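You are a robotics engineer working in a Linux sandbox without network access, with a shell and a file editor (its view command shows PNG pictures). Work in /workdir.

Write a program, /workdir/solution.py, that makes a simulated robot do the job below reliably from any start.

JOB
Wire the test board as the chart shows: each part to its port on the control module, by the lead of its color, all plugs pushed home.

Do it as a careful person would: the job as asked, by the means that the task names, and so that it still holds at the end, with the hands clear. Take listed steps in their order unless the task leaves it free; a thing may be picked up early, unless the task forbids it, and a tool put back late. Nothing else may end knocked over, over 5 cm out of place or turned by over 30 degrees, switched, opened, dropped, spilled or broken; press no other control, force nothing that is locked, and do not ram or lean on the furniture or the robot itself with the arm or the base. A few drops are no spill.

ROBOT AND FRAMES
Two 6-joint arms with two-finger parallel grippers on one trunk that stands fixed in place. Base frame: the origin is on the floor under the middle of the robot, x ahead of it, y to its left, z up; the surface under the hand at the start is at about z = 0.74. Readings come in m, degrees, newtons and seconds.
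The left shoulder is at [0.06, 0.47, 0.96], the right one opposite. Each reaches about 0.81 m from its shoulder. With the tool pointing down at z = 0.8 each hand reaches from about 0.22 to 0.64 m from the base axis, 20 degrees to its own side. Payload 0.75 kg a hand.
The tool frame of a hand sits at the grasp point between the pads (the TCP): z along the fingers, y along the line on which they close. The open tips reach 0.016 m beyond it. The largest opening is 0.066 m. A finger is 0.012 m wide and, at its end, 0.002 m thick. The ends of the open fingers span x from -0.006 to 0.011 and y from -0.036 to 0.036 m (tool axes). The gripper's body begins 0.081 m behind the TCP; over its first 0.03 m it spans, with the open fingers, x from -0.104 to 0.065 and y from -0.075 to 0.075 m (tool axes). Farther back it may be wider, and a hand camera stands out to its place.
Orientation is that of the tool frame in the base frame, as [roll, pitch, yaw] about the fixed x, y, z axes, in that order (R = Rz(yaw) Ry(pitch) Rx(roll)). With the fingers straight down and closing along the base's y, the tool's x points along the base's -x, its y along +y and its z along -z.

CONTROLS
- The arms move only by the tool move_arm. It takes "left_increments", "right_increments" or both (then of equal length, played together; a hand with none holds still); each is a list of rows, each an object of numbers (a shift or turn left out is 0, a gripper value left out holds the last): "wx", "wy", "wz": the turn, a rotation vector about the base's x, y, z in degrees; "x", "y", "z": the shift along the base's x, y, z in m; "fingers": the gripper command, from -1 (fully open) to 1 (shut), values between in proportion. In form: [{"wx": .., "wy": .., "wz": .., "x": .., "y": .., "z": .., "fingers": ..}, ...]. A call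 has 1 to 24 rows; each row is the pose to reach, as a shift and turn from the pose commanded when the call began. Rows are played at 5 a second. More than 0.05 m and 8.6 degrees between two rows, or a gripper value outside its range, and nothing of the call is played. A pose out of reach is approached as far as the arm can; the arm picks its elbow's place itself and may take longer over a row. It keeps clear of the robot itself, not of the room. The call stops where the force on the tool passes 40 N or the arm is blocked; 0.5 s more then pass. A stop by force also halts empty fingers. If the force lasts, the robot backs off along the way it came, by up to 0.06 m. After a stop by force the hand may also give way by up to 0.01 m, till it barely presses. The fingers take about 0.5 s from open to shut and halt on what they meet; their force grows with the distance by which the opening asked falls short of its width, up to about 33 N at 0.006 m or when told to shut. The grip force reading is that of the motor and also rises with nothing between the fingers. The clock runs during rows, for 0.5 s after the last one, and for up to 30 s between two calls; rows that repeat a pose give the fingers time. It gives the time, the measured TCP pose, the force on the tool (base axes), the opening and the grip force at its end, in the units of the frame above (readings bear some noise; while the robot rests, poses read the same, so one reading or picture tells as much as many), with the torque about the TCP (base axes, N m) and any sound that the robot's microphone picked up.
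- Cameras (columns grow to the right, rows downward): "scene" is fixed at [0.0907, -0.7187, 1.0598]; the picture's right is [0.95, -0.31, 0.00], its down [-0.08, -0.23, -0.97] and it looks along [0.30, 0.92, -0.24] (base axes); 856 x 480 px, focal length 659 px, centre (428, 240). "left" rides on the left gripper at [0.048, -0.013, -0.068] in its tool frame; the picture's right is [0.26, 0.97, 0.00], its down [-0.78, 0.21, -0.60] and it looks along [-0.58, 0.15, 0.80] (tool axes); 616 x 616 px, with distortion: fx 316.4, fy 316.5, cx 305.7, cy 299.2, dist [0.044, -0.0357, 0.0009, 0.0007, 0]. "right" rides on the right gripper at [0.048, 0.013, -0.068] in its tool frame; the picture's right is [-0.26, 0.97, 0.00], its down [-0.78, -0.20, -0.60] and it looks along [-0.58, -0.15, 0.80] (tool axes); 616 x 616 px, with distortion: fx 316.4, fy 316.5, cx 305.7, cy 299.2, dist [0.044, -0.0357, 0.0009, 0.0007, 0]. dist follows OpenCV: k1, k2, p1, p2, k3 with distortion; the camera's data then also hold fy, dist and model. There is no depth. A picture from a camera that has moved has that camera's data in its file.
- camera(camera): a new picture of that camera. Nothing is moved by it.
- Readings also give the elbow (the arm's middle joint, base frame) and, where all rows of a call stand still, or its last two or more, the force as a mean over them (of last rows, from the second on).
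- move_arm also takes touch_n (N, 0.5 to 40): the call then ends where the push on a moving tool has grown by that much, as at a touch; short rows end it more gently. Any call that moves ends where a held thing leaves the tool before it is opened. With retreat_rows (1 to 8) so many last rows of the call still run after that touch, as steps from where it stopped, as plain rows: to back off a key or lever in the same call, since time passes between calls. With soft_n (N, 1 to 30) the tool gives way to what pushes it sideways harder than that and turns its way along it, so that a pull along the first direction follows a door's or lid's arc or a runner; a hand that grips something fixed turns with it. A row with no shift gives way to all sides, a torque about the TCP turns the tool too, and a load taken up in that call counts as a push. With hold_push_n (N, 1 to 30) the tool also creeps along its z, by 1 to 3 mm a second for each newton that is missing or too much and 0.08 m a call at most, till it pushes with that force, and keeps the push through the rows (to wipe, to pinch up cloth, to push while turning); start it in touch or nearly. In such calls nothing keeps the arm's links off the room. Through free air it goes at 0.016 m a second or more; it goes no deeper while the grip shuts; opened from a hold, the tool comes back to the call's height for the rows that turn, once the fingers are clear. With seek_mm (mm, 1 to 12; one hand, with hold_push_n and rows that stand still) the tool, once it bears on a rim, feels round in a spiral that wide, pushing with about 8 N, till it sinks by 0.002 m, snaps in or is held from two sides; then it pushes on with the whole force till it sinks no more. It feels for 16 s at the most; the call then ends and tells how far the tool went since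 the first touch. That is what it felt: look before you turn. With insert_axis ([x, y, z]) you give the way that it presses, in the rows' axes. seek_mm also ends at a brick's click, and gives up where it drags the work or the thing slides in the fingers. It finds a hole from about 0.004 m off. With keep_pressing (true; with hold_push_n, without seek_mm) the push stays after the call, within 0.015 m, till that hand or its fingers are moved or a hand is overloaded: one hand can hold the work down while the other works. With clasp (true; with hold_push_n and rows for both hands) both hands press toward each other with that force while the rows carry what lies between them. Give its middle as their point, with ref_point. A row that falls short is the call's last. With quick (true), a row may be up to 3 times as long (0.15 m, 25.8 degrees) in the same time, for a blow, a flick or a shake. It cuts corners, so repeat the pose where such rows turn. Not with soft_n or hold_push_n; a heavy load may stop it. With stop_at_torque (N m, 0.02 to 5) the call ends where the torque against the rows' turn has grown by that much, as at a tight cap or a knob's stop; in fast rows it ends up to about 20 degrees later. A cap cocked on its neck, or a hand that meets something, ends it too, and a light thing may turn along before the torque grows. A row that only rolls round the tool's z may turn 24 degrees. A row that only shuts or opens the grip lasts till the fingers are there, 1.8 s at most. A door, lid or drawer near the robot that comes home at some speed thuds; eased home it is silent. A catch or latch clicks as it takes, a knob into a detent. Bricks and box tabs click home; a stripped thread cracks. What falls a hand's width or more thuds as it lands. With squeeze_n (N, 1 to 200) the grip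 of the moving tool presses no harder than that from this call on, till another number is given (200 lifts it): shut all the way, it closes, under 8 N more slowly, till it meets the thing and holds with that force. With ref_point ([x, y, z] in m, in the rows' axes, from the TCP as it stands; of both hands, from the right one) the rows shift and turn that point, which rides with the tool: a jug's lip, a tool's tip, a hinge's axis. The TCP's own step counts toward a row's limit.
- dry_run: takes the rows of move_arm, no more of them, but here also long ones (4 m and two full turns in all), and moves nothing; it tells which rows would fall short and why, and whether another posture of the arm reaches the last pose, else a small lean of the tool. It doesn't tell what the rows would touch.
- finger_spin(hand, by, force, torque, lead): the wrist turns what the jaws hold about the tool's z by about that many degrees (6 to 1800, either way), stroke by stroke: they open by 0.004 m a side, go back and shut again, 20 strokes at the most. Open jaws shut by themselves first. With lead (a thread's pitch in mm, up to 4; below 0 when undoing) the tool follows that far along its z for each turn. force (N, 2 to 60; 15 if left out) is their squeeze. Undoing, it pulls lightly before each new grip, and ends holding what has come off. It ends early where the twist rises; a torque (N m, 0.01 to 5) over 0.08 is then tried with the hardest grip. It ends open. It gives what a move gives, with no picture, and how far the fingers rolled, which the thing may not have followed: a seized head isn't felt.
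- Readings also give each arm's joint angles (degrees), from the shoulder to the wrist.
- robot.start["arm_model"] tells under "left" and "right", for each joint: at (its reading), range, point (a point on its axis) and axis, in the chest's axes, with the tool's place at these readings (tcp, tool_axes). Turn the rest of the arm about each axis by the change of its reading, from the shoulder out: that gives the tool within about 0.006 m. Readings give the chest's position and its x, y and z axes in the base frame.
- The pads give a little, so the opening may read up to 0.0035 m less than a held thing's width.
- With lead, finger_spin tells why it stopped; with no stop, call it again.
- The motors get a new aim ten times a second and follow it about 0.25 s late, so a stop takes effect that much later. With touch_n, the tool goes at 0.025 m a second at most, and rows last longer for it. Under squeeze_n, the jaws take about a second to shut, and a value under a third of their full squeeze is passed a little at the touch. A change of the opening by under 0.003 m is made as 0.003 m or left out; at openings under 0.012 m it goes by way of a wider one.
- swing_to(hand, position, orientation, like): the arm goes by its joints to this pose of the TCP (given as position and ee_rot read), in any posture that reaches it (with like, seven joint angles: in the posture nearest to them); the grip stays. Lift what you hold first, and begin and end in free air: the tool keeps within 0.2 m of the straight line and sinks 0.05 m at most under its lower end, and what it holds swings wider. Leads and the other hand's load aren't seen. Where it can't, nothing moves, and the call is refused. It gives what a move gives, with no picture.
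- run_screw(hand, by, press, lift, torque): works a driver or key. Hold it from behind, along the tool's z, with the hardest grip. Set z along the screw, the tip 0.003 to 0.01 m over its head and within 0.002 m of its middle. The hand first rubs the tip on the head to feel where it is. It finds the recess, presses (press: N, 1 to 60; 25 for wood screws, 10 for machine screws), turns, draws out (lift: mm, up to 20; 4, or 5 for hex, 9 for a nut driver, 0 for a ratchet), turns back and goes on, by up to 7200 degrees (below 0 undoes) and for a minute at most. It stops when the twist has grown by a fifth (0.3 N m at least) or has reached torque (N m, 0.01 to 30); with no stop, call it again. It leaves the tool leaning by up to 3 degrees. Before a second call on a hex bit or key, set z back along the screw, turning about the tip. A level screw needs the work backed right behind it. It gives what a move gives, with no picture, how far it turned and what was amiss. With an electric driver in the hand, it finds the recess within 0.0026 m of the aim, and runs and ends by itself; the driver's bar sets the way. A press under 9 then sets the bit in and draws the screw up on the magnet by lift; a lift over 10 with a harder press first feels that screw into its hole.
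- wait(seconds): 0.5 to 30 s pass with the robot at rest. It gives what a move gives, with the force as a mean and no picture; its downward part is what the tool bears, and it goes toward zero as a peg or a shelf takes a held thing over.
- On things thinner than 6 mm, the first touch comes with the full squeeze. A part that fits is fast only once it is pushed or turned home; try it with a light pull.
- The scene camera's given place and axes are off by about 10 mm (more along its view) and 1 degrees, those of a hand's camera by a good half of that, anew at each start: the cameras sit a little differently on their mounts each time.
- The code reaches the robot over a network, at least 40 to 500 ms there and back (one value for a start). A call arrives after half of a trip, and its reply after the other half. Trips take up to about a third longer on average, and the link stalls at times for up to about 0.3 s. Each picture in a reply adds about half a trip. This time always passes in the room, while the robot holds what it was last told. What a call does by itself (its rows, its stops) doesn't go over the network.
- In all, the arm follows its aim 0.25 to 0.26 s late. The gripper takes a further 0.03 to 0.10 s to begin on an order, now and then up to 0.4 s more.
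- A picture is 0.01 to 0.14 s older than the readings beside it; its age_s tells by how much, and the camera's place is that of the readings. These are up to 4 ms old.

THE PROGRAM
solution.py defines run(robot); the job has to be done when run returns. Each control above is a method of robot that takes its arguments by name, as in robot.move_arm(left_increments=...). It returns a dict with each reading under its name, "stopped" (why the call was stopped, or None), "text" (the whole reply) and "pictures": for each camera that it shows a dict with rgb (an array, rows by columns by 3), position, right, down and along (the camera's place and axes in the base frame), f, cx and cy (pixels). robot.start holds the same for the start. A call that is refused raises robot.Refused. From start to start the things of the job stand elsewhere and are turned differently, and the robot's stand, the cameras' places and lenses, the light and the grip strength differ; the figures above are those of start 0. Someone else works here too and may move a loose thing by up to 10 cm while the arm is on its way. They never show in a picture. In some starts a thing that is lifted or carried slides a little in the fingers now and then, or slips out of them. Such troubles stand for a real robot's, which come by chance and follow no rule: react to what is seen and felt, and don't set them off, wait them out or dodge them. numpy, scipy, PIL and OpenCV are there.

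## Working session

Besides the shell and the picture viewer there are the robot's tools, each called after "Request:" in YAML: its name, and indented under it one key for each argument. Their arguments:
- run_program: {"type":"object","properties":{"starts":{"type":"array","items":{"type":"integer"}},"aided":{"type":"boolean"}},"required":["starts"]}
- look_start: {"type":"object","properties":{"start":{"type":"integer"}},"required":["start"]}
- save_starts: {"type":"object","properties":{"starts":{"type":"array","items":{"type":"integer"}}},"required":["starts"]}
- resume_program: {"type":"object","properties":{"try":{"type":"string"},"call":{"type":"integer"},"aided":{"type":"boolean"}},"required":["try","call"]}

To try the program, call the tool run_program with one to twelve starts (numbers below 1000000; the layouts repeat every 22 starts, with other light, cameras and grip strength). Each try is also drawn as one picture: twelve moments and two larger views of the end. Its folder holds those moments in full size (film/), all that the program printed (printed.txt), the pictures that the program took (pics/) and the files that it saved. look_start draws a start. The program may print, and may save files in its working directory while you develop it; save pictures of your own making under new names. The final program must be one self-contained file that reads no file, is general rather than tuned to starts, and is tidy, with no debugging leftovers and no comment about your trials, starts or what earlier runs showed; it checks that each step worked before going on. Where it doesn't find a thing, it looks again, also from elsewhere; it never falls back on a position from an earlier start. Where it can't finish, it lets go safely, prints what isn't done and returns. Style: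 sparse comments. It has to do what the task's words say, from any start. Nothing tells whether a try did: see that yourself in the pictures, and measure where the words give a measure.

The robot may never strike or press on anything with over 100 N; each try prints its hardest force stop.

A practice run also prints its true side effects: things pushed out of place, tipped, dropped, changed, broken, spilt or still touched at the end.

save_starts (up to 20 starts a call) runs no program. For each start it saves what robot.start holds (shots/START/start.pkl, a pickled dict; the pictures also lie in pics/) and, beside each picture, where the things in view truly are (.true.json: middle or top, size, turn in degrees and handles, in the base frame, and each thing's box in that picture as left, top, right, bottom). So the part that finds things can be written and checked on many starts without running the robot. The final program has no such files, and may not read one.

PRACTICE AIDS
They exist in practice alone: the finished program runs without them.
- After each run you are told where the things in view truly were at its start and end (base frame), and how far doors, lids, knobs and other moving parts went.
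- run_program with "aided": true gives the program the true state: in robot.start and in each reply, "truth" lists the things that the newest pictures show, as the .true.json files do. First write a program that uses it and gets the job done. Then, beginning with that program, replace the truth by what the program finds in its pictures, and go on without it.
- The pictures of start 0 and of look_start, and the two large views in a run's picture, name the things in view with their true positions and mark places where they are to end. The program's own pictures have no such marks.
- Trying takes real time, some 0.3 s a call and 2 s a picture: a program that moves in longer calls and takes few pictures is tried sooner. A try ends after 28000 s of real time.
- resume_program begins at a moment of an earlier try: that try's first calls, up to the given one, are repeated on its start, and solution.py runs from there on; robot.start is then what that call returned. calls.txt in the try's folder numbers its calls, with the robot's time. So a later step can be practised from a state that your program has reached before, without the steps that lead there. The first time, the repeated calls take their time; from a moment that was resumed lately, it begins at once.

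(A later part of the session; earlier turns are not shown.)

Request:
run_program:
  starts: [176,177,178,179,180,181,168,170,171,175,194,186]

```text
start 176: the program ran to its end; ended at 759 s after 415 calls; force stops 0; side effects: none; picture: runs/042_start176/film.png
truly, at the start (base frame, m): yellow lead middle [0.215, 0.031, 0.743]; yellow plug middle [0.212, 0.237, 0.748], turned 1.0 degrees; yellow plug middle [0.217, -0.175, 0.748], turned -179.0 degrees; red lead middle [0.318, 0.19, 0.743]; red plug middle [0.332, 0.396, 0.748], turned -3.0 degrees; red plug middle [0.308, -0.015, 0.748], turned 177.0 degrees; white lead middle [0.384, 0.036, 0.743]; white plug middle [0.42, 0.238, 0.748], turned -19.0 degrees; white plug middle [0.388, -0.168, 0.748], turned -176.0 degrees; blue lead middle [0.349, 0.033, 0.743]; blue plug middle [0.373, 0.237, 0.748], turned 0.0 degrees; blue plug middle [0.33, -0.172, 0.748], turned 179.0 degrees; green lead middle [0.407, 0.115, 0.743]; green plug middle [0.386, 0.319, 0.748], turned 6.0 degrees; green plug middle [0.428, -0.09, 0.748], turned -174.0 degrees; thumb nut middle [0.51, 0.591, 0.864], turned -90.0 degrees
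truly, at the end (base frame, m): yellow lead middle [0.399, -0.017, 0.765]; yellow plug middle [0.491, 0.04, 0.78], turned 90.0 degrees; yellow plug middle [0.491, -0.025, 0.78], turned -90.0 degrees; red lead middle [0.396, 0.235, 0.76]; red plug middle [0.49, 0.345, 0.78], turned -89.0 degrees; red plug middle [0.491, 0.12, 0.78], turned -90.0 degrees; white lead middle [0.404, -0.029, 0.759]; white plug middle [0.491, 0.08, 0.78], turned -90.0 degrees; white plug middle [0.491, -0.155, 0.78], turned -91.0 degrees; blue lead middle [0.382, 0.237, 0.76]; blue plug middle [0.491, 0.265, 0.78], turned -90.0 degrees; blue plug middle [0.491, 0.2, 0.78], turned -90.0 degrees; green lead middle [0.406, 0.032, 0.759]; green plug middle [0.491, 0.16, 0.78], turned -91.0 degrees; green plug middle [0.491, -0.09, 0.78], turned -91.0 degrees; thumb nut middle [0.51, 0.591, 0.864], turned -90.0 degrees
Another go is needed at white to port 4: the plug did not go home.
All ten plugs are home.

start 177: the program ran to its end; ended at 802 s after 375 calls; force stops 0; side effects: none; picture: runs/042_start177/film.png
truly, at the start (base frame, m): yellow lead middle [0.324, 0.208, 0.743]; yellow plug middle [0.344, 0.413, 0.748], turned -4.0 degrees; yellow plug middle [0.29, 0.005, 0.748], turned 168.0 degrees; red lead middle [0.309, 0.049, 0.745]; red plug middle [0.291, 0.254, 0.748], turned 12.0 degrees; red plug middle [0.302, -0.157, 0.748], turned 176.0 degrees; white lead middle [0.433, 0.205, 0.743]; white plug middle [0.485, 0.403, 0.748], turned -14.0 degrees; white plug middle [0.412, 0.004, 0.748], turned -176.0 degrees; blue lead middle [0.379, 0.054, 0.743]; blue plug middle [0.406, 0.258, 0.748], turned -6.0 degrees; blue plug middle [0.359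, -0.151, 0.748], turned 173.0 degrees; green lead middle [0.429, 0.139, 0.745]; green plug middle [0.413, 0.345, 0.748], turned 1.0 degrees; green plug middle [0.454, -0.065, 0.748], turned -174.0 degrees; thumb nut middle [0.56, 0.591, 0.864], turned -90.0 degrees
truly, at the end (base frame, m): yellow lead middle [0.432, 0.002, 0.761]; yellow plug middle [0.541, 0.041, 0.78], turned -91.0 degrees; yellow plug middle [0.54, -0.025, 0.78], turned -89.0 degrees; red lead middle [0.444, 0.235, 0.766]; red plug middle [0.54, 0.345, 0.78], turned -89.0 degrees; red plug middle [0.541, 0.12, 0.78], turned -90.0 degrees; white lead middle [0.449, -0.041, 0.759]; white plug middle [0.541, 0.08, 0.78], turned -90.0 degrees; white plug middle [0.541, -0.155, 0.78], turned -91.0 degrees; blue lead middle [0.432, 0.237, 0.76]; blue plug middle [0.541, 0.265, 0.78], turned -90.0 degrees; blue plug middle [0.541, 0.2, 0.78], turned -90.0 degrees; green lead middle [0.453, 0.029, 0.759]; green plug middle [0.541, 0.16, 0.78], turned -89.0 degrees; green plug middle [0.541, -0.09, 0.78], turned -91.0 degrees; thumb nut middle [0.56, 0.591, 0.864], turned -90.0 degrees
All ten plugs are home.

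start 178: the program ran to its end; ended at 789 s after 359 calls; force stops 0; side effects: none; picture: runs/042_start178/film.png
truly, at the start (base frame, m): yellow lead middle [0.248, 0.015, 0.743]; yellow plug middle [0.232, 0.22, 0.748], turned 5.0 degrees; yellow plug middle [0.267, -0.19, 0.748], turned -172.0 degrees; red lead middle [0.296, 0.124, 0.743]; red plug middle [0.346, 0.324, 0.748], turned -10.0 degrees; red plug middle [0.272, -0.079, 0.748], turned -176.0 degrees; white lead middle [0.321, 0.119, 0.745]; white plug middle [0.28, 0.321, 0.748], turned 10.0 degrees; white plug middle [0.338, -0.085, 0.748], turned 177.0 degrees; blue lead middle [0.362, -0.017, 0.743]; blue plug middle [0.396, 0.186, 0.748], turned -10.0 degrees; blue plug middle [0.324, -0.219, 0.748], turned 168.0 degrees; green lead middle [0.427, 0.076, 0.743]; green plug middle [0.412, 0.282, 0.748], turned 4.0 degrees; green plug middle [0.441, -0.129, 0.748], turned -176.0 degrees; thumb nut middle [0.51, 0.541, 0.864], turned -90.0 degrees
truly, at the end (base frame, m): yellow lead middle [0.382, -0.05, 0.761]; yellow plug middle [0.491, -0.01, 0.78], turned -90.0 degrees; yellow plug middle [0.491, -0.075, 0.78], turned -88.0 degrees; red lead middle [0.394, 0.185, 0.766]; red plug middle [0.491, 0.295, 0.78], turned -89.0 degrees; red plug middle [0.491, 0.07, 0.78], turned -90.0 degrees; white lead middle [0.398, -0.091, 0.76]; white plug middle [0.491, 0.03, 0.78], turned -89.0 degrees; white plug middle [0.491, -0.205, 0.78], turned -90.0 degrees; blue lead middle [0.382, 0.185, 0.76]; blue plug middle [0.491, 0.215, 0.78], turned -90.0 degrees; blue plug middle [0.491, 0.149, 0.78], turned -88.0 degrees; green lead middle [0.402, -0.014, 0.759]; green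 plug middle [0.491, 0.11, 0.78], turned -90.0 degrees; green plug middle [0.491, -0.14, 0.78], turned -90.0 degrees; pump housing middle [0.496, 0.595, 0.851], turned -90.0 degrees
All ten plugs are home.

start 179: the program ran to its end; ended at 692 s after 384 calls; force stops 0; side effects: none; picture: runs/042_start179/film.png
truly, at the start (base frame, m): yellow lead middle [0.243, -0.018, 0.743]; yellow plug middle [0.246, 0.188, 0.748], turned -1.0 degrees; yellow plug middle [0.24, -0.224, 0.748], turned 179.0 degrees; red lead middle [0.287, 0.132, 0.743]; red plug middle [0.269, 0.337, 0.748], turned 5.0 degrees; red plug middle [0.304, -0.073, 0.748], turned -175.0 degrees; white lead middle [0.322, -0.032, 0.743]; white plug middle [0.306, 0.173, 0.748], turned 5.0 degrees; white plug middle [0.338, -0.237, 0.748], turned -175.0 degrees; blue lead middle [0.356, 0.042, 0.743]; blue plug middle [0.343, 0.247, 0.748], turned 3.0 degrees; blue plug middle [0.37, -0.164, 0.748], turned -176.0 degrees; green lead middle [0.375, -0.021, 0.743]; green plug middle [0.358, 0.184, 0.748], turned 4.0 degrees; green plug middle [0.392, -0.226, 0.748], turned -175.0 degrees; thumb nut middle [0.51, 0.491, 0.864], turned -90.0 degrees
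truly, at the end (base frame, m): yellow lead middle [0.382, -0.094, 0.761]; yellow plug middle [0.491, -0.06, 0.78], turned -90.0 degrees; yellow plug middle [0.491, -0.125, 0.78], turned -90.0 degrees; red lead middle [0.394, 0.135, 0.765]; red plug middle [0.49, 0.245, 0.78], turned -89.0 degrees; red plug middle [0.491, 0.02, 0.78], turned -90.0 degrees; white lead middle [0.398, -0.14, 0.759]; white plug middle [0.491, -0.02, 0.78], turned -90.0 degrees; white plug middle [0.491, -0.255, 0.78], turned -91.0 degrees; blue lead middle [0.382, 0.133, 0.76]; blue plug middle [0.491, 0.165, 0.78], turned -91.0 degrees; blue plug middle [0.491, 0.1, 0.78], turned -89.0 degrees; green lead middle [0.402, -0.069, 0.758]; green plug middle [0.491, 0.06, 0.78], turned -89.0 degrees; green plug middle [0.491, -0.19, 0.78], turned -92.0 degrees; pump housing middle [0.496, 0.545, 0.851], turned -90.0 degrees
All ten plugs are home.

start 180: the program ran to its end; ended at 1123 s after 514 calls; force stops 0; side effects: none; picture: runs/042_start180/film.png
truly, at the start (base frame, m): yellow lead middle [0.237, 0.12, 0.743]; yellow plug middle [0.227, 0.325, 0.748], turned 4.0 degrees; yellow plug middle [0.235, -0.087, 0.748], turned 177.0 degrees; red lead middle [0.26, 0.019, 0.743]; red plug middle [0.267, 0.225, 0.748], turned -1.0 degrees; red plug middle [0.251, -0.186, 0.748], turned 178.0 degrees; white lead middle [0.301, 0.097, 0.743]; white plug middle [0.266, 0.3, 0.748], turned 13.0 degrees; white plug middle [0.334, -0.107, 0.748], turned -170.0 degrees; blue lead middle [0.346, -0.006, 0.743]; blue plug middle [0.346, 0.2, 0.748], turned 0.0 degrees; blue plug middle [0.346, -0.212, 0.748], turned 180.0 degrees; green lead middle [0.423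, -0.023, 0.743]; green plug middle [0.411, 0.183, 0.748], turned 3.0 degrees; green plug middle [0.434, -0.228, 0.748], turned -177.0 degrees
truly, at the end (base frame, m): yellow lead middle [0.382, -0.051, 0.76]; yellow plug middle [0.491, -0.01, 0.78], turned -90.0 degrees; yellow plug middle [0.491, -0.075, 0.78], turned -88.0 degrees; red lead middle [0.394, 0.186, 0.766]; red plug middle [0.491, 0.295, 0.78], turned -90.0 degrees; red plug middle [0.491, 0.07, 0.78], turned -90.0 degrees; white lead middle [0.398, -0.091, 0.76]; white plug middle [0.491, 0.03, 0.78], turned -90.0 degrees; white plug middle [0.491, -0.205, 0.78], turned -90.0 degrees; blue lead middle [0.382, 0.189, 0.76]; blue plug middle [0.491, 0.216, 0.78], turned -92.0 degrees; blue plug middle [0.491, 0.15, 0.78], turned -89.0 degrees; green lead middle [0.402, -0.018, 0.759]; green plug middle [0.491, 0.11, 0.78], turned -89.0 degrees; green plug middle [0.491, -0.14, 0.78], turned -90.0 degrees; thumb nut middle [0.51, 0.541, 0.864], turned -90.0 degrees
Another go is needed at blue to inlet valve: the plug did not go home.
All ten plugs are home.

start 181: the program ran to its end; ended at 706 s after 370 calls; force stops 0; side effects: none; picture: runs/042_start181/film.png
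truly, at the start (base frame, m): yellow lead middle [0.217, 0.1, 0.743]; yellow plug middle [0.223, 0.306, 0.748], turned -2.0 degrees; yellow plug middle [0.212, -0.106, 0.748], turned 178.0 degrees; red lead middle [0.368, 0.285, 0.743]; red plug middle [0.396, 0.489, 0.748], turned -7.0 degrees; red plug middle [0.349, 0.08, 0.748], turned 174.0 degrees; white lead middle [0.295, 0.137, 0.743]; white plug middle [0.313, 0.342, 0.748], turned -5.0 degrees; white plug middle [0.277, -0.068, 0.748], turned 175.0 degrees; blue lead middle [0.403, 0.089, 0.743]; blue plug middle [0.384, 0.293, 0.748], turned 2.0 degrees; blue plug middle [0.424, -0.116, 0.748], turned -174.0 degrees; green lead middle [0.391, 0.086, 0.744]; green plug middle [0.429, 0.285, 0.748], turned 0.0 degrees; green plug middle [0.349, -0.113, 0.748], turned 176.0 degrees
truly, at the end (base frame, m): yellow lead middle [0.382, 0.051, 0.76]; yellow plug middle [0.491, 0.09, 0.78], turned -90.0 degrees; yellow plug middle [0.491, 0.025, 0.78], turned -89.0 degrees; red lead middle [0.398, 0.272, 0.759]; red plug middle [0.491, 0.395, 0.78], turned -89.0 degrees; red plug middle [0.491, 0.17, 0.78], turned -90.0 degrees; white lead middle [0.398, 0.01, 0.759]; white plug middle [0.491, 0.13, 0.78], turned -90.0 degrees; white plug middle [0.491, -0.105, 0.78], turned -91.0 degrees; blue lead middle [0.4, 0.251, 0.764]; green lead middle [0.403, 0.085, 0.758]; green plug middle [0.491, 0.21, 0.78], turned -90.0 degrees; green plug middle [0.491, -0.04, 0.78], turned -91.0 degrees; thumb nut middle [0.51, 0.641, 0.864], turned -90.0 degrees; scaled impeller middle [0.495, 0.55, 0.752], turned -70.0 degrees; pump housing middle [0.496, 0.695, 0.851], turned -90.0 degrees
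All ten plugs are home.

start 168: the program ran to its end; ended at 662 s after 379 calls; force stops 0; side effects: none; picture: runs/042_start168/film.png
truly, at the start (base frame, m): yellow lead middle [0.388, 0.261, 0.743]; yellow plug middle [0.358, 0.465, 0.748], turned 7.0 degrees; yellow plug middle [0.412, 0.056, 0.748], turned -175.0 degrees; red lead middle [0.405, 0.286, 0.745]; red plug middle [0.422, 0.484, 0.748], turned 14.0 degrees; red plug middle [0.32, 0.102, 0.748], turned 154.0 degrees; white lead middle [0.364, 0.188, 0.743]; white plug middle [0.312, 0.386, 0.748], turned 20.0 degrees; white plug middle [0.371, -0.016, 0.748], turned 173.0 degrees; blue lead middle [0.377, 0.121, 0.746]; blue plug middle [0.362, 0.325, 0.748], turned 2.0 degrees; blue plug middle [0.409, -0.083, 0.748], turned -170.0 degrees; green lead middle [0.45, 0.099, 0.743]; green plug middle [0.442, 0.305, 0.748], turned 2.0 degrees; green plug middle [0.458, -0.107, 0.748], turned -178.0 degrees; thumb nut middle [0.56, 0.641, 0.864], turned -90.0 degrees
truly, at the end (base frame, m): yellow lead middle [0.432, 0.071, 0.761]; yellow plug middle [0.54, 0.09, 0.781], turned -91.0 degrees; yellow plug middle [0.541, 0.025, 0.78], turned -90.0 degrees; red lead middle [0.455, 0.265, 0.757]; red plug middle [0.541, 0.395, 0.78], turned -89.0 degrees; red plug middle [0.541, 0.17, 0.78], turned -89.0 degrees; white lead middle [0.471, 0.045, 0.767]; white plug middle [0.541, 0.131, 0.78], turned -92.0 degrees; white plug middle [0.54, -0.104, 0.78], turned -93.0 degrees; blue lead middle [0.431, 0.276, 0.761]; blue plug middle [0.541, 0.25, 0.78], turned -88.0 degrees; green lead middle [0.453, 0.083, 0.758]; green plug middle [0.541, 0.21, 0.78], turned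 -89.0 degrees; green plug middle [0.541, -0.04, 0.78], turned -91.0 degrees; thumb nut middle [0.56, 0.641, 0.864], turned -90.0 degrees; scaled impeller middle [0.545, 0.55, 0.752], turned -70.0 degrees
All ten plugs are home.

start 170: the program ran to its end; ended at 765 s after 379 calls; force stops 0; side effects: none; picture: runs/042_start170/film.png
truly, at the start (base frame, m): yellow lead middle [0.23, 0.217, 0.743]; yellow plug middle [0.243, 0.423, 0.748], turned -3.0 degrees; red lead middle [0.308, 0.239, 0.743]; red plug middle [0.319, 0.444, 0.748], turned -6.0 degrees; red plug middle [0.301, 0.034, 0.748], turned 177.0 degrees; white lead middle [0.286, 0.116, 0.744]; white plug middle [0.339, 0.315, 0.748], turned -21.0 degrees; white plug middle [0.253, -0.087, 0.748], turned 169.0 degrees; blue lead middle [0.35, 0.08, 0.743]; blue plug middle [0.378, 0.284, 0.748], turned -8.0 degrees; blue plug middle [0.323, -0.124, 0.748], turned 172.0 degrees; green lead middle [0.406, 0.182, 0.743]; green plug middle [0.387, 0.388, 0.748], turned 5.0 degrees; green plug middle [0.424, -0.023, 0.748], turned -175.0 degrees; scaled impeller middle [0.495, 0.55, 0.752], turned -70.0 degrees; thumb nut middle [0.51, 0.641, 0.864], turned -90.0 degrees
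truly, at the end (base frame, m): yellow lead middle [0.382, 0.051, 0.76]; yellow plug middle [0.491, 0.09, 0.78], turned -90.0 degrees; yellow plug middle [0.491, 0.025, 0.78], turned -90.0 degrees; red lead middle [0.394, 0.285, 0.764]; red plug middle [0.491, 0.395, 0.78], turned -90.0 degrees; red plug middle [0.49, 0.17, 0.779], turned -90.0 degrees; white lead middle [0.398, 0.012, 0.759]; white plug middle [0.491, 0.13, 0.78], turned -90.0 degrees; white plug middle [0.491, -0.105, 0.78], turned -90.0 degrees; blue lead middle [0.382, 0.278, 0.759]; blue plug middle [0.491, 0.315, 0.78], turned -91.0 degrees; blue plug middle [0.49, 0.25, 0.78], turned -89.0 degrees; green lead middle [0.402, 0.086, 0.758]; green plug middle [0.491, 0.21, 0.78], turned -90.0 degrees; green plug middle [0.491, -0.04, 0.78], turned -90.0 degrees; thumb nut middle [0.51, 0.641, 0.864], turned -90.0 degrees
All ten plugs are home.

start 171: the program ran to its end; ended at 687 s after 367 calls; force stops 0; side effects: none; picture: runs/042_start171/film.png
truly, at the start (base frame, m): yellow lead middle [0.274, 0.097, 0.743]; yellow plug middle [0.275, 0.303, 0.748], turned 0.0 degrees; yellow plug middle [0.272, -0.109, 0.748], turned 180.0 degrees; red lead middle [0.347, 0.145, 0.743]; red plug middle [0.373, 0.35, 0.748], turned -7.0 degrees; red plug middle [0.322, -0.059, 0.748], turned 173.0 degrees; white lead middle [0.411, 0.18, 0.743]; white plug middle [0.412, 0.386, 0.748], turned 0.0 degrees; white plug middle [0.409, -0.026, 0.748], turned 180.0 degrees; blue lead middle [0.45, 0.04, 0.743]; blue plug middle [0.439, 0.245, 0.748], turned 3.0 degrees; blue plug middle [0.461, -0.166, 0.748], turned -177.0 degrees; green lead middle [0.471, 0.172,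 0.743]; green plug middle [0.459, 0.378, 0.748], turned 4.0 degrees; green plug middle [0.484, -0.033, 0.748], turned -176.0 degrees; scaled impeller middle [0.545, 0.5, 0.752], turned -70.0 degrees
truly, at the end (base frame, m): yellow lead middle [0.432, 0.001, 0.761]; yellow plug middle [0.541, 0.04, 0.78], turned -90.0 degrees; yellow plug middle [0.541, -0.025, 0.78], turned -89.0 degrees; red lead middle [0.446, 0.235, 0.76]; red plug middle [0.541, 0.345, 0.78], turned -89.0 degrees; red plug middle [0.541, 0.12, 0.78], turned -90.0 degrees; white lead middle [0.448, -0.04, 0.759]; white plug middle [0.541, 0.08, 0.78], turned -90.0 degrees; white plug middle [0.541, -0.155, 0.78], turned -91.0 degrees; blue lead middle [0.48, 0.21, 0.761]; blue plug middle [0.541, 0.265, 0.78], turned -91.0 degrees; blue plug middle [0.541, 0.2, 0.78], turned -90.0 degrees; green lead middle [0.471, 0.022, 0.755]; green plug middle [0.541, 0.16, 0.78], turned -89.0 degrees; green plug middle [0.541, -0.09, 0.78], turned -91.0 degrees; scaled impeller middle [0.545, 0.5, 0.752], turned -70.0 degrees
All ten plugs are home.

start 175: the program ran to its end; ended at 677 s after 348 calls; force stops 0; side effects: none; picture: runs/042_start175/film.png
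truly, at the start (base frame, m): yellow lead middle [0.279, 0.239, 0.743]; yellow plug middle [0.312, 0.439, 0.748], turned -2.0 degrees; yellow plug middle [0.263, 0.039, 0.748], turned -170.0 degrees; red lead middle [0.271, 0.081, 0.744]; red plug middle [0.246, 0.285, 0.748], turned 13.0 degrees; red plug middle [0.278, -0.125, 0.748], turned -179.0 degrees; white lead middle [0.308, 0.181, 0.744]; white plug middle [0.262, 0.38, 0.748], turned 20.0 degrees; white plug middle [0.336, -0.023, 0.748], turned -172.0 degrees; blue lead middle [0.384, 0.286, 0.744]; blue plug middle [0.399, 0.492, 0.748], turned -4.0 degrees; blue plug middle [0.368, 0.081, 0.748], turned 174.0 degrees; green lead middle [0.379, 0.135, 0.743]; green plug middle [0.333, 0.336, 0.748], turned 13.0 degrees; green plug middle [0.425, -0.066, 0.748], turned -167.0 degrees; thumb nut middle [0.51, 0.641, 0.864], turned -90.0 degrees
truly, at the end (base frame, m): yellow lead middle [0.382, 0.052, 0.761]; yellow plug middle [0.491, 0.09, 0.78], turned -90.0 degrees; yellow plug middle [0.491, 0.025, 0.78], turned -90.0 degrees; red lead middle [0.394, 0.285, 0.764]; red plug middle [0.491, 0.17, 0.78], turned -90.0 degrees; white lead middle [0.398, 0.013, 0.76]; white plug middle [0.491, 0.13, 0.78], turned -90.0 degrees; white plug middle [0.491, -0.105, 0.78], turned -90.0 degrees; blue lead middle [0.392, 0.258, 0.759]; blue plug middle [0.491, 0.25, 0.78], turned -89.0 degrees; green lead middle [0.407, 0.099, 0.762]; green plug middle [0.491, 0.21, 0.78], turned -90.0 degrees; green plug middle [0.491, -0.04, 0.78], turned -91.0 degrees; thumb nut middle [0.51, 0.641, 0.864], turned -90.0 degrees; scaled impeller middle [0.495, 0.55, 0.752], turned -70.0 degrees; pump housing middle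 [0.496, 0.695, 0.851], turned -90.0 degrees
All ten plugs are home.

start 194: the program ran to its end; ended at 787 s after 355 calls; force stops 0; side effects: none; picture: runs/042_start194/film.png
truly, at the start (base frame, m): yellow lead middle [0.405, 0.149, 0.743]; yellow plug middle [0.405, 0.355, 0.748], turned -2.0 degrees; yellow plug middle [0.397, -0.057, 0.748], turned 173.0 degrees; red lead middle [0.349, 0.112, 0.743]; red plug middle [0.348, 0.318, 0.748], turned 0.0 degrees; red plug middle [0.349, -0.094, 0.748], turned -180.0 degrees; white lead middle [0.386, 0.008, 0.743]; white plug middle [0.389, 0.214, 0.748], turned 0.0 degrees; white plug middle [0.381, -0.198, 0.748], turned 179.0 degrees; blue lead middle [0.426, 0.09, 0.743]; blue plug middle [0.421, 0.296, 0.748], turned 3.0 degrees; blue plug middle [0.433, -0.116, 0.748], turned -175.0 degrees; green lead middle [0.464, 0.019, 0.743]; green plug middle [0.457, 0.225, 0.748], turned 2.0 degrees; green plug middle [0.47, -0.187, 0.748], turned -178.0 degrees
truly, at the end (base frame, m): yellow lead middle [0.431, -0.049, 0.761]; yellow plug middle [0.54, -0.01, 0.78], turned -89.0 degrees; yellow plug middle [0.541, -0.075, 0.78], turned -90.0 degrees; red lead middle [0.445, 0.185, 0.763]; red plug middle [0.541, 0.295, 0.78], turned -89.0 degrees; red plug middle [0.541, 0.07, 0.78], turned -90.0 degrees; white lead middle [0.447, -0.091, 0.761]; white plug middle [0.541, 0.03, 0.78], turned -89.0 degrees; white plug middle [0.541, -0.205, 0.78], turned -90.0 degrees; blue lead middle [0.445, 0.15, 0.76]; blue plug middle [0.541, 0.215, 0.78], turned -90.0 degrees; blue plug middle [0.541, 0.15, 0.78], turned -88.0 degrees; green lead middle [0.452, -0.008, 0.762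]; green plug middle [0.541, 0.11, 0.78], turned -91.0 degrees; green plug middle [0.541, -0.14, 0.78], turned -92.0 degrees; thumb nut middle [0.56, 0.541, 0.864], turned -90.0 degrees
All ten plugs are home.

start 186: the program ran to its end; ended at 737 s after 356 calls; force stops 0; side effects: none; picture: runs/042_start186/film.png
truly, at the start (base frame, m): yellow lead middle [0.289, 0.075, 0.744]; yellow plug middle [0.248, 0.275, 0.748], turned 17.0 degrees; yellow plug middle [0.354, -0.116, 0.748], turned -151.0 degrees; red lead middle [0.259, -0.036, 0.743]; red plug middle [0.267, 0.17, 0.748], turned -5.0 degrees; red plug middle [0.251, -0.241, 0.748], turned 178.0 degrees; white lead middle [0.321, -0.015, 0.743]; white plug middle [0.306, 0.188, 0.748], turned 11.0 degrees; white plug middle [0.319, -0.22, 0.748], turned -177.0 degrees; blue lead middle [0.353, 0.051, 0.743]; blue plug middle [0.308, 0.252, 0.748], turned 18.0 degrees; blue plug middle [0.394, -0.151, 0.748], turned -168.0 degrees; green lead middle [0.42, -0.061, 0.743]; green plug middle [0.411, 0.145, 0.748], turned 2.0 degrees; green plug middle [0.429, -0.267, 0.748], turned -178.0 degrees; scaled impeller middle [0.495, 0.4, 0.752], turned -70.0 degrees
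truly, at the end (base frame, m): yellow lead middle [0.382, -0.1, 0.761]; yellow plug middle [0.491, -0.06, 0.78], turned -90.0 degrees; yellow plug middle [0.491, -0.125, 0.78], turned -88.0 degrees; red lead middle [0.395, 0.136, 0.763]; red plug middle [0.491, 0.245, 0.78], turned -90.0 degrees; red plug middle [0.491, 0.02, 0.779], turned -91.0 degrees; white lead middle [0.397, -0.14, 0.761]; white plug middle [0.491, -0.02, 0.78], turned -89.0 degrees; white plug middle [0.491, -0.255, 0.78], turned -91.0 degrees; blue lead middle [0.394, 0.104, 0.76]; blue plug middle [0.491, 0.165, 0.78], turned -90.0 degrees; blue plug middle [0.491, 0.1, 0.78], turned -89.0 degrees; green lead middle [0.404, -0.057, 0.762]; green plug middle [0.491, 0.06, 0.78], turned -91.0 degrees; green plug middle [0.491, -0.19, 0.78], turned -91.0 degrees; thumb nut middle [0.51, 0.491, 0.864], turned -90.0 degrees
All ten plugs are home.
```

```bash
cd /workdir && cmp solution.py old/final_042.py; python3 - <<'E'
import glob,cv2,numpy as np
rows=[]
for s in (181,168,175):
    fs=sorted(glob.glob(f'runs/042_start{s}/pics/*.png'),key=lambda f:int(f.split('/')[-1].split('_')[0]))
    print(s,len(fs),[f.split('/')[-1] for f in fs[-10:]])
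    ims=[]
    for f in fs[-10:-7]:
        im=cv2.resize(cv2.imread(f),(460,460),interpolation=cv2.INTER_AREA)
        cv2.putText(im,f'{s} {f.split("/")[-1]}',(4,18),0,0.6,(0,255,255),1); ims.append(im)
    rows.append(np.hstack(ims))
cv2.imwrite('tmp/v.png',np.vstack(rows))
E
ls runs/042_start181 runs/042_start181/film; cat runs/042_start181/printed.txt
```

```text
181 103 ['397_left.png', '399_left.png', '401_left.png', '403_left.png', '405_left.png', '407_left.png', '409_left.png', '411_left.png', '414_right.png', '417_right.png']
168 104 ['403_left.png', '405_left.png', '407_left.png', '410_left.png', '412_left.png', '414_left.png', '416_left.png', '418_left.png', '421_right.png', '423_right.png']
175 100 ['375_left.png', '377_left.png', '379_left.png', '381_left.png', '383_left.png', '385_left.png', '387_left.png', '389_left.png', '393_right.png', '395_right.png']
runs/042_start181:
calls.txt
film
film.png
pics
printed.txt
solution.py

runs/042_start181/film:
00_0s.png
01_26s.png
02_67s.png
03_96s.png
04_126s.png
05_162s.png
06_233s.png
07_293s.png
08_366s.png
09_458s.png
10_632s.png
11_706s.png
All ten plugs are home.
```

View /workdir/tmp/v.png

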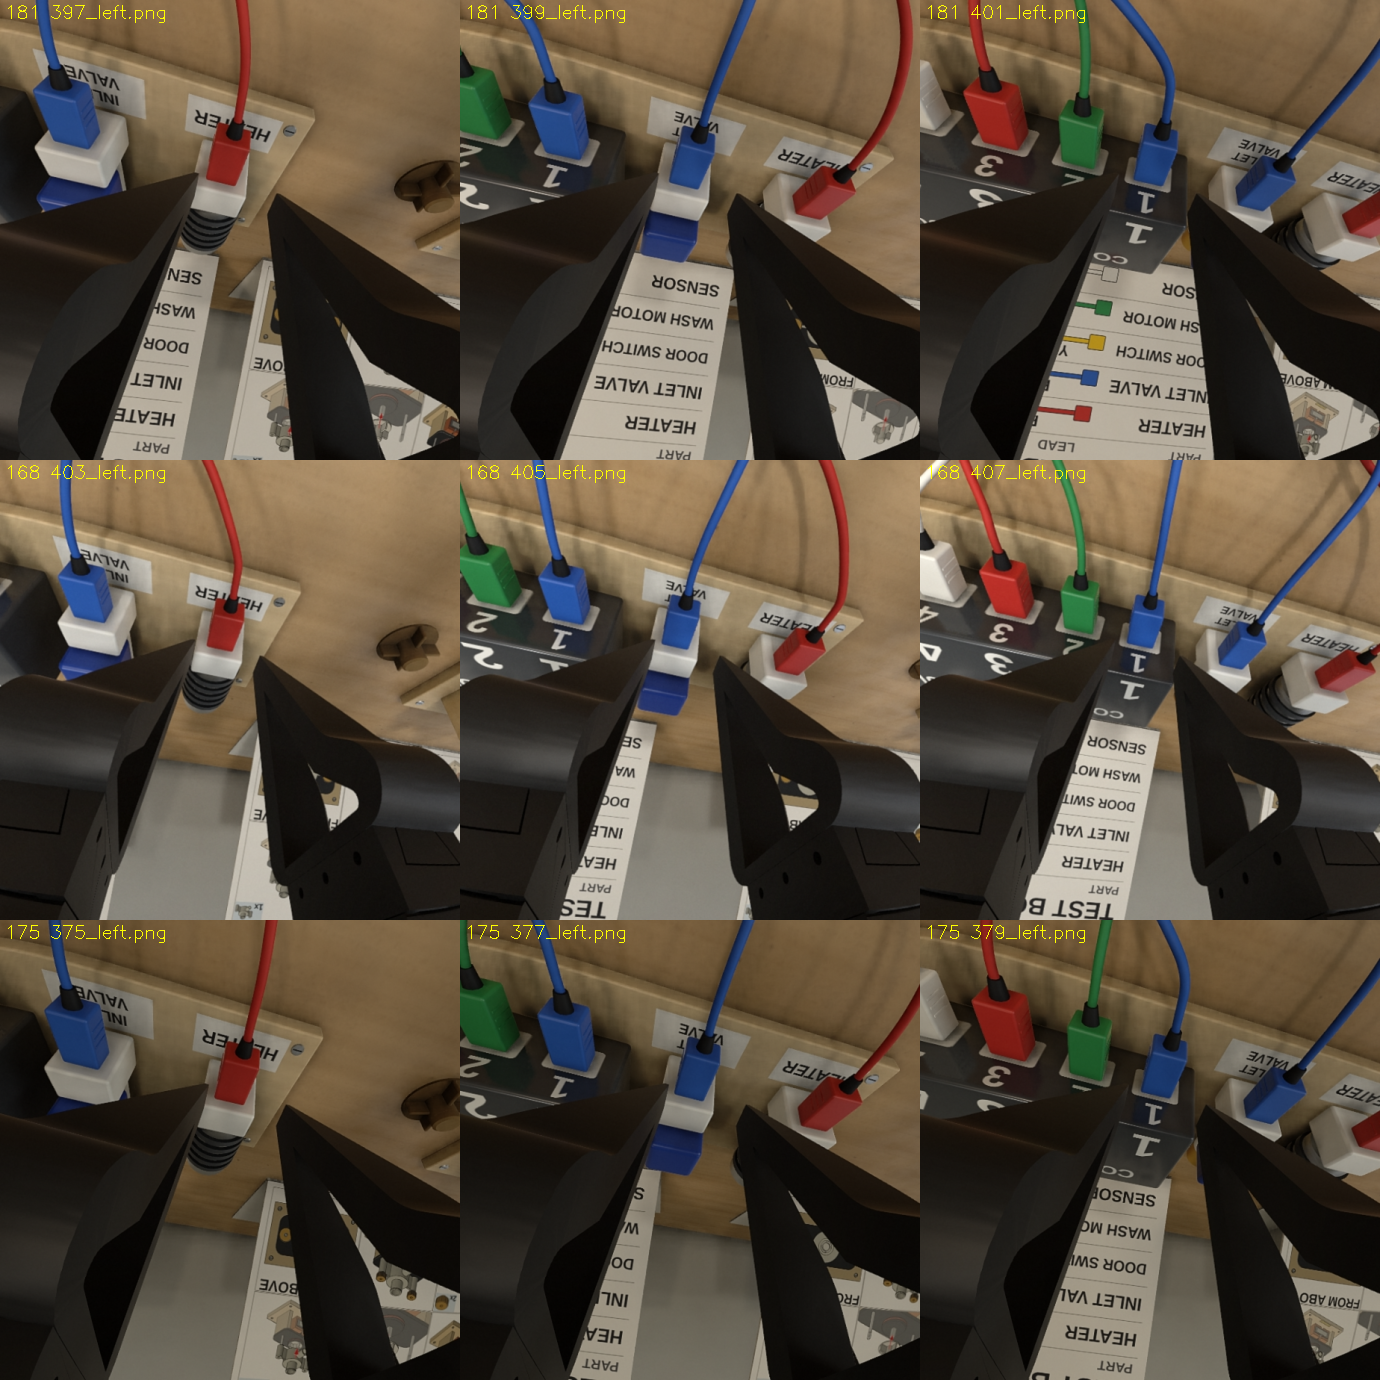

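View /workdir/runs/042_start181/film.png

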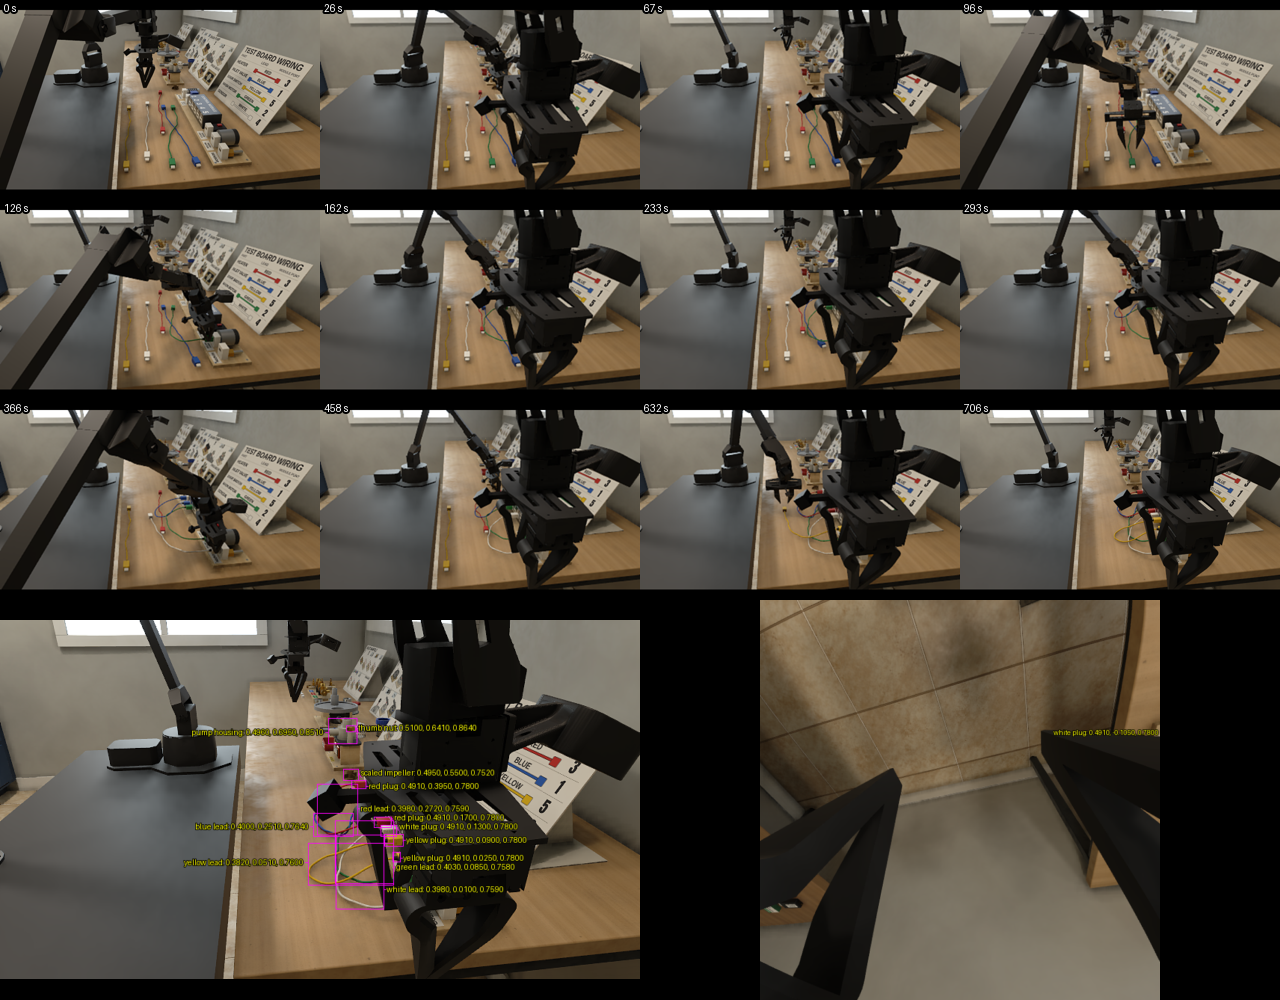

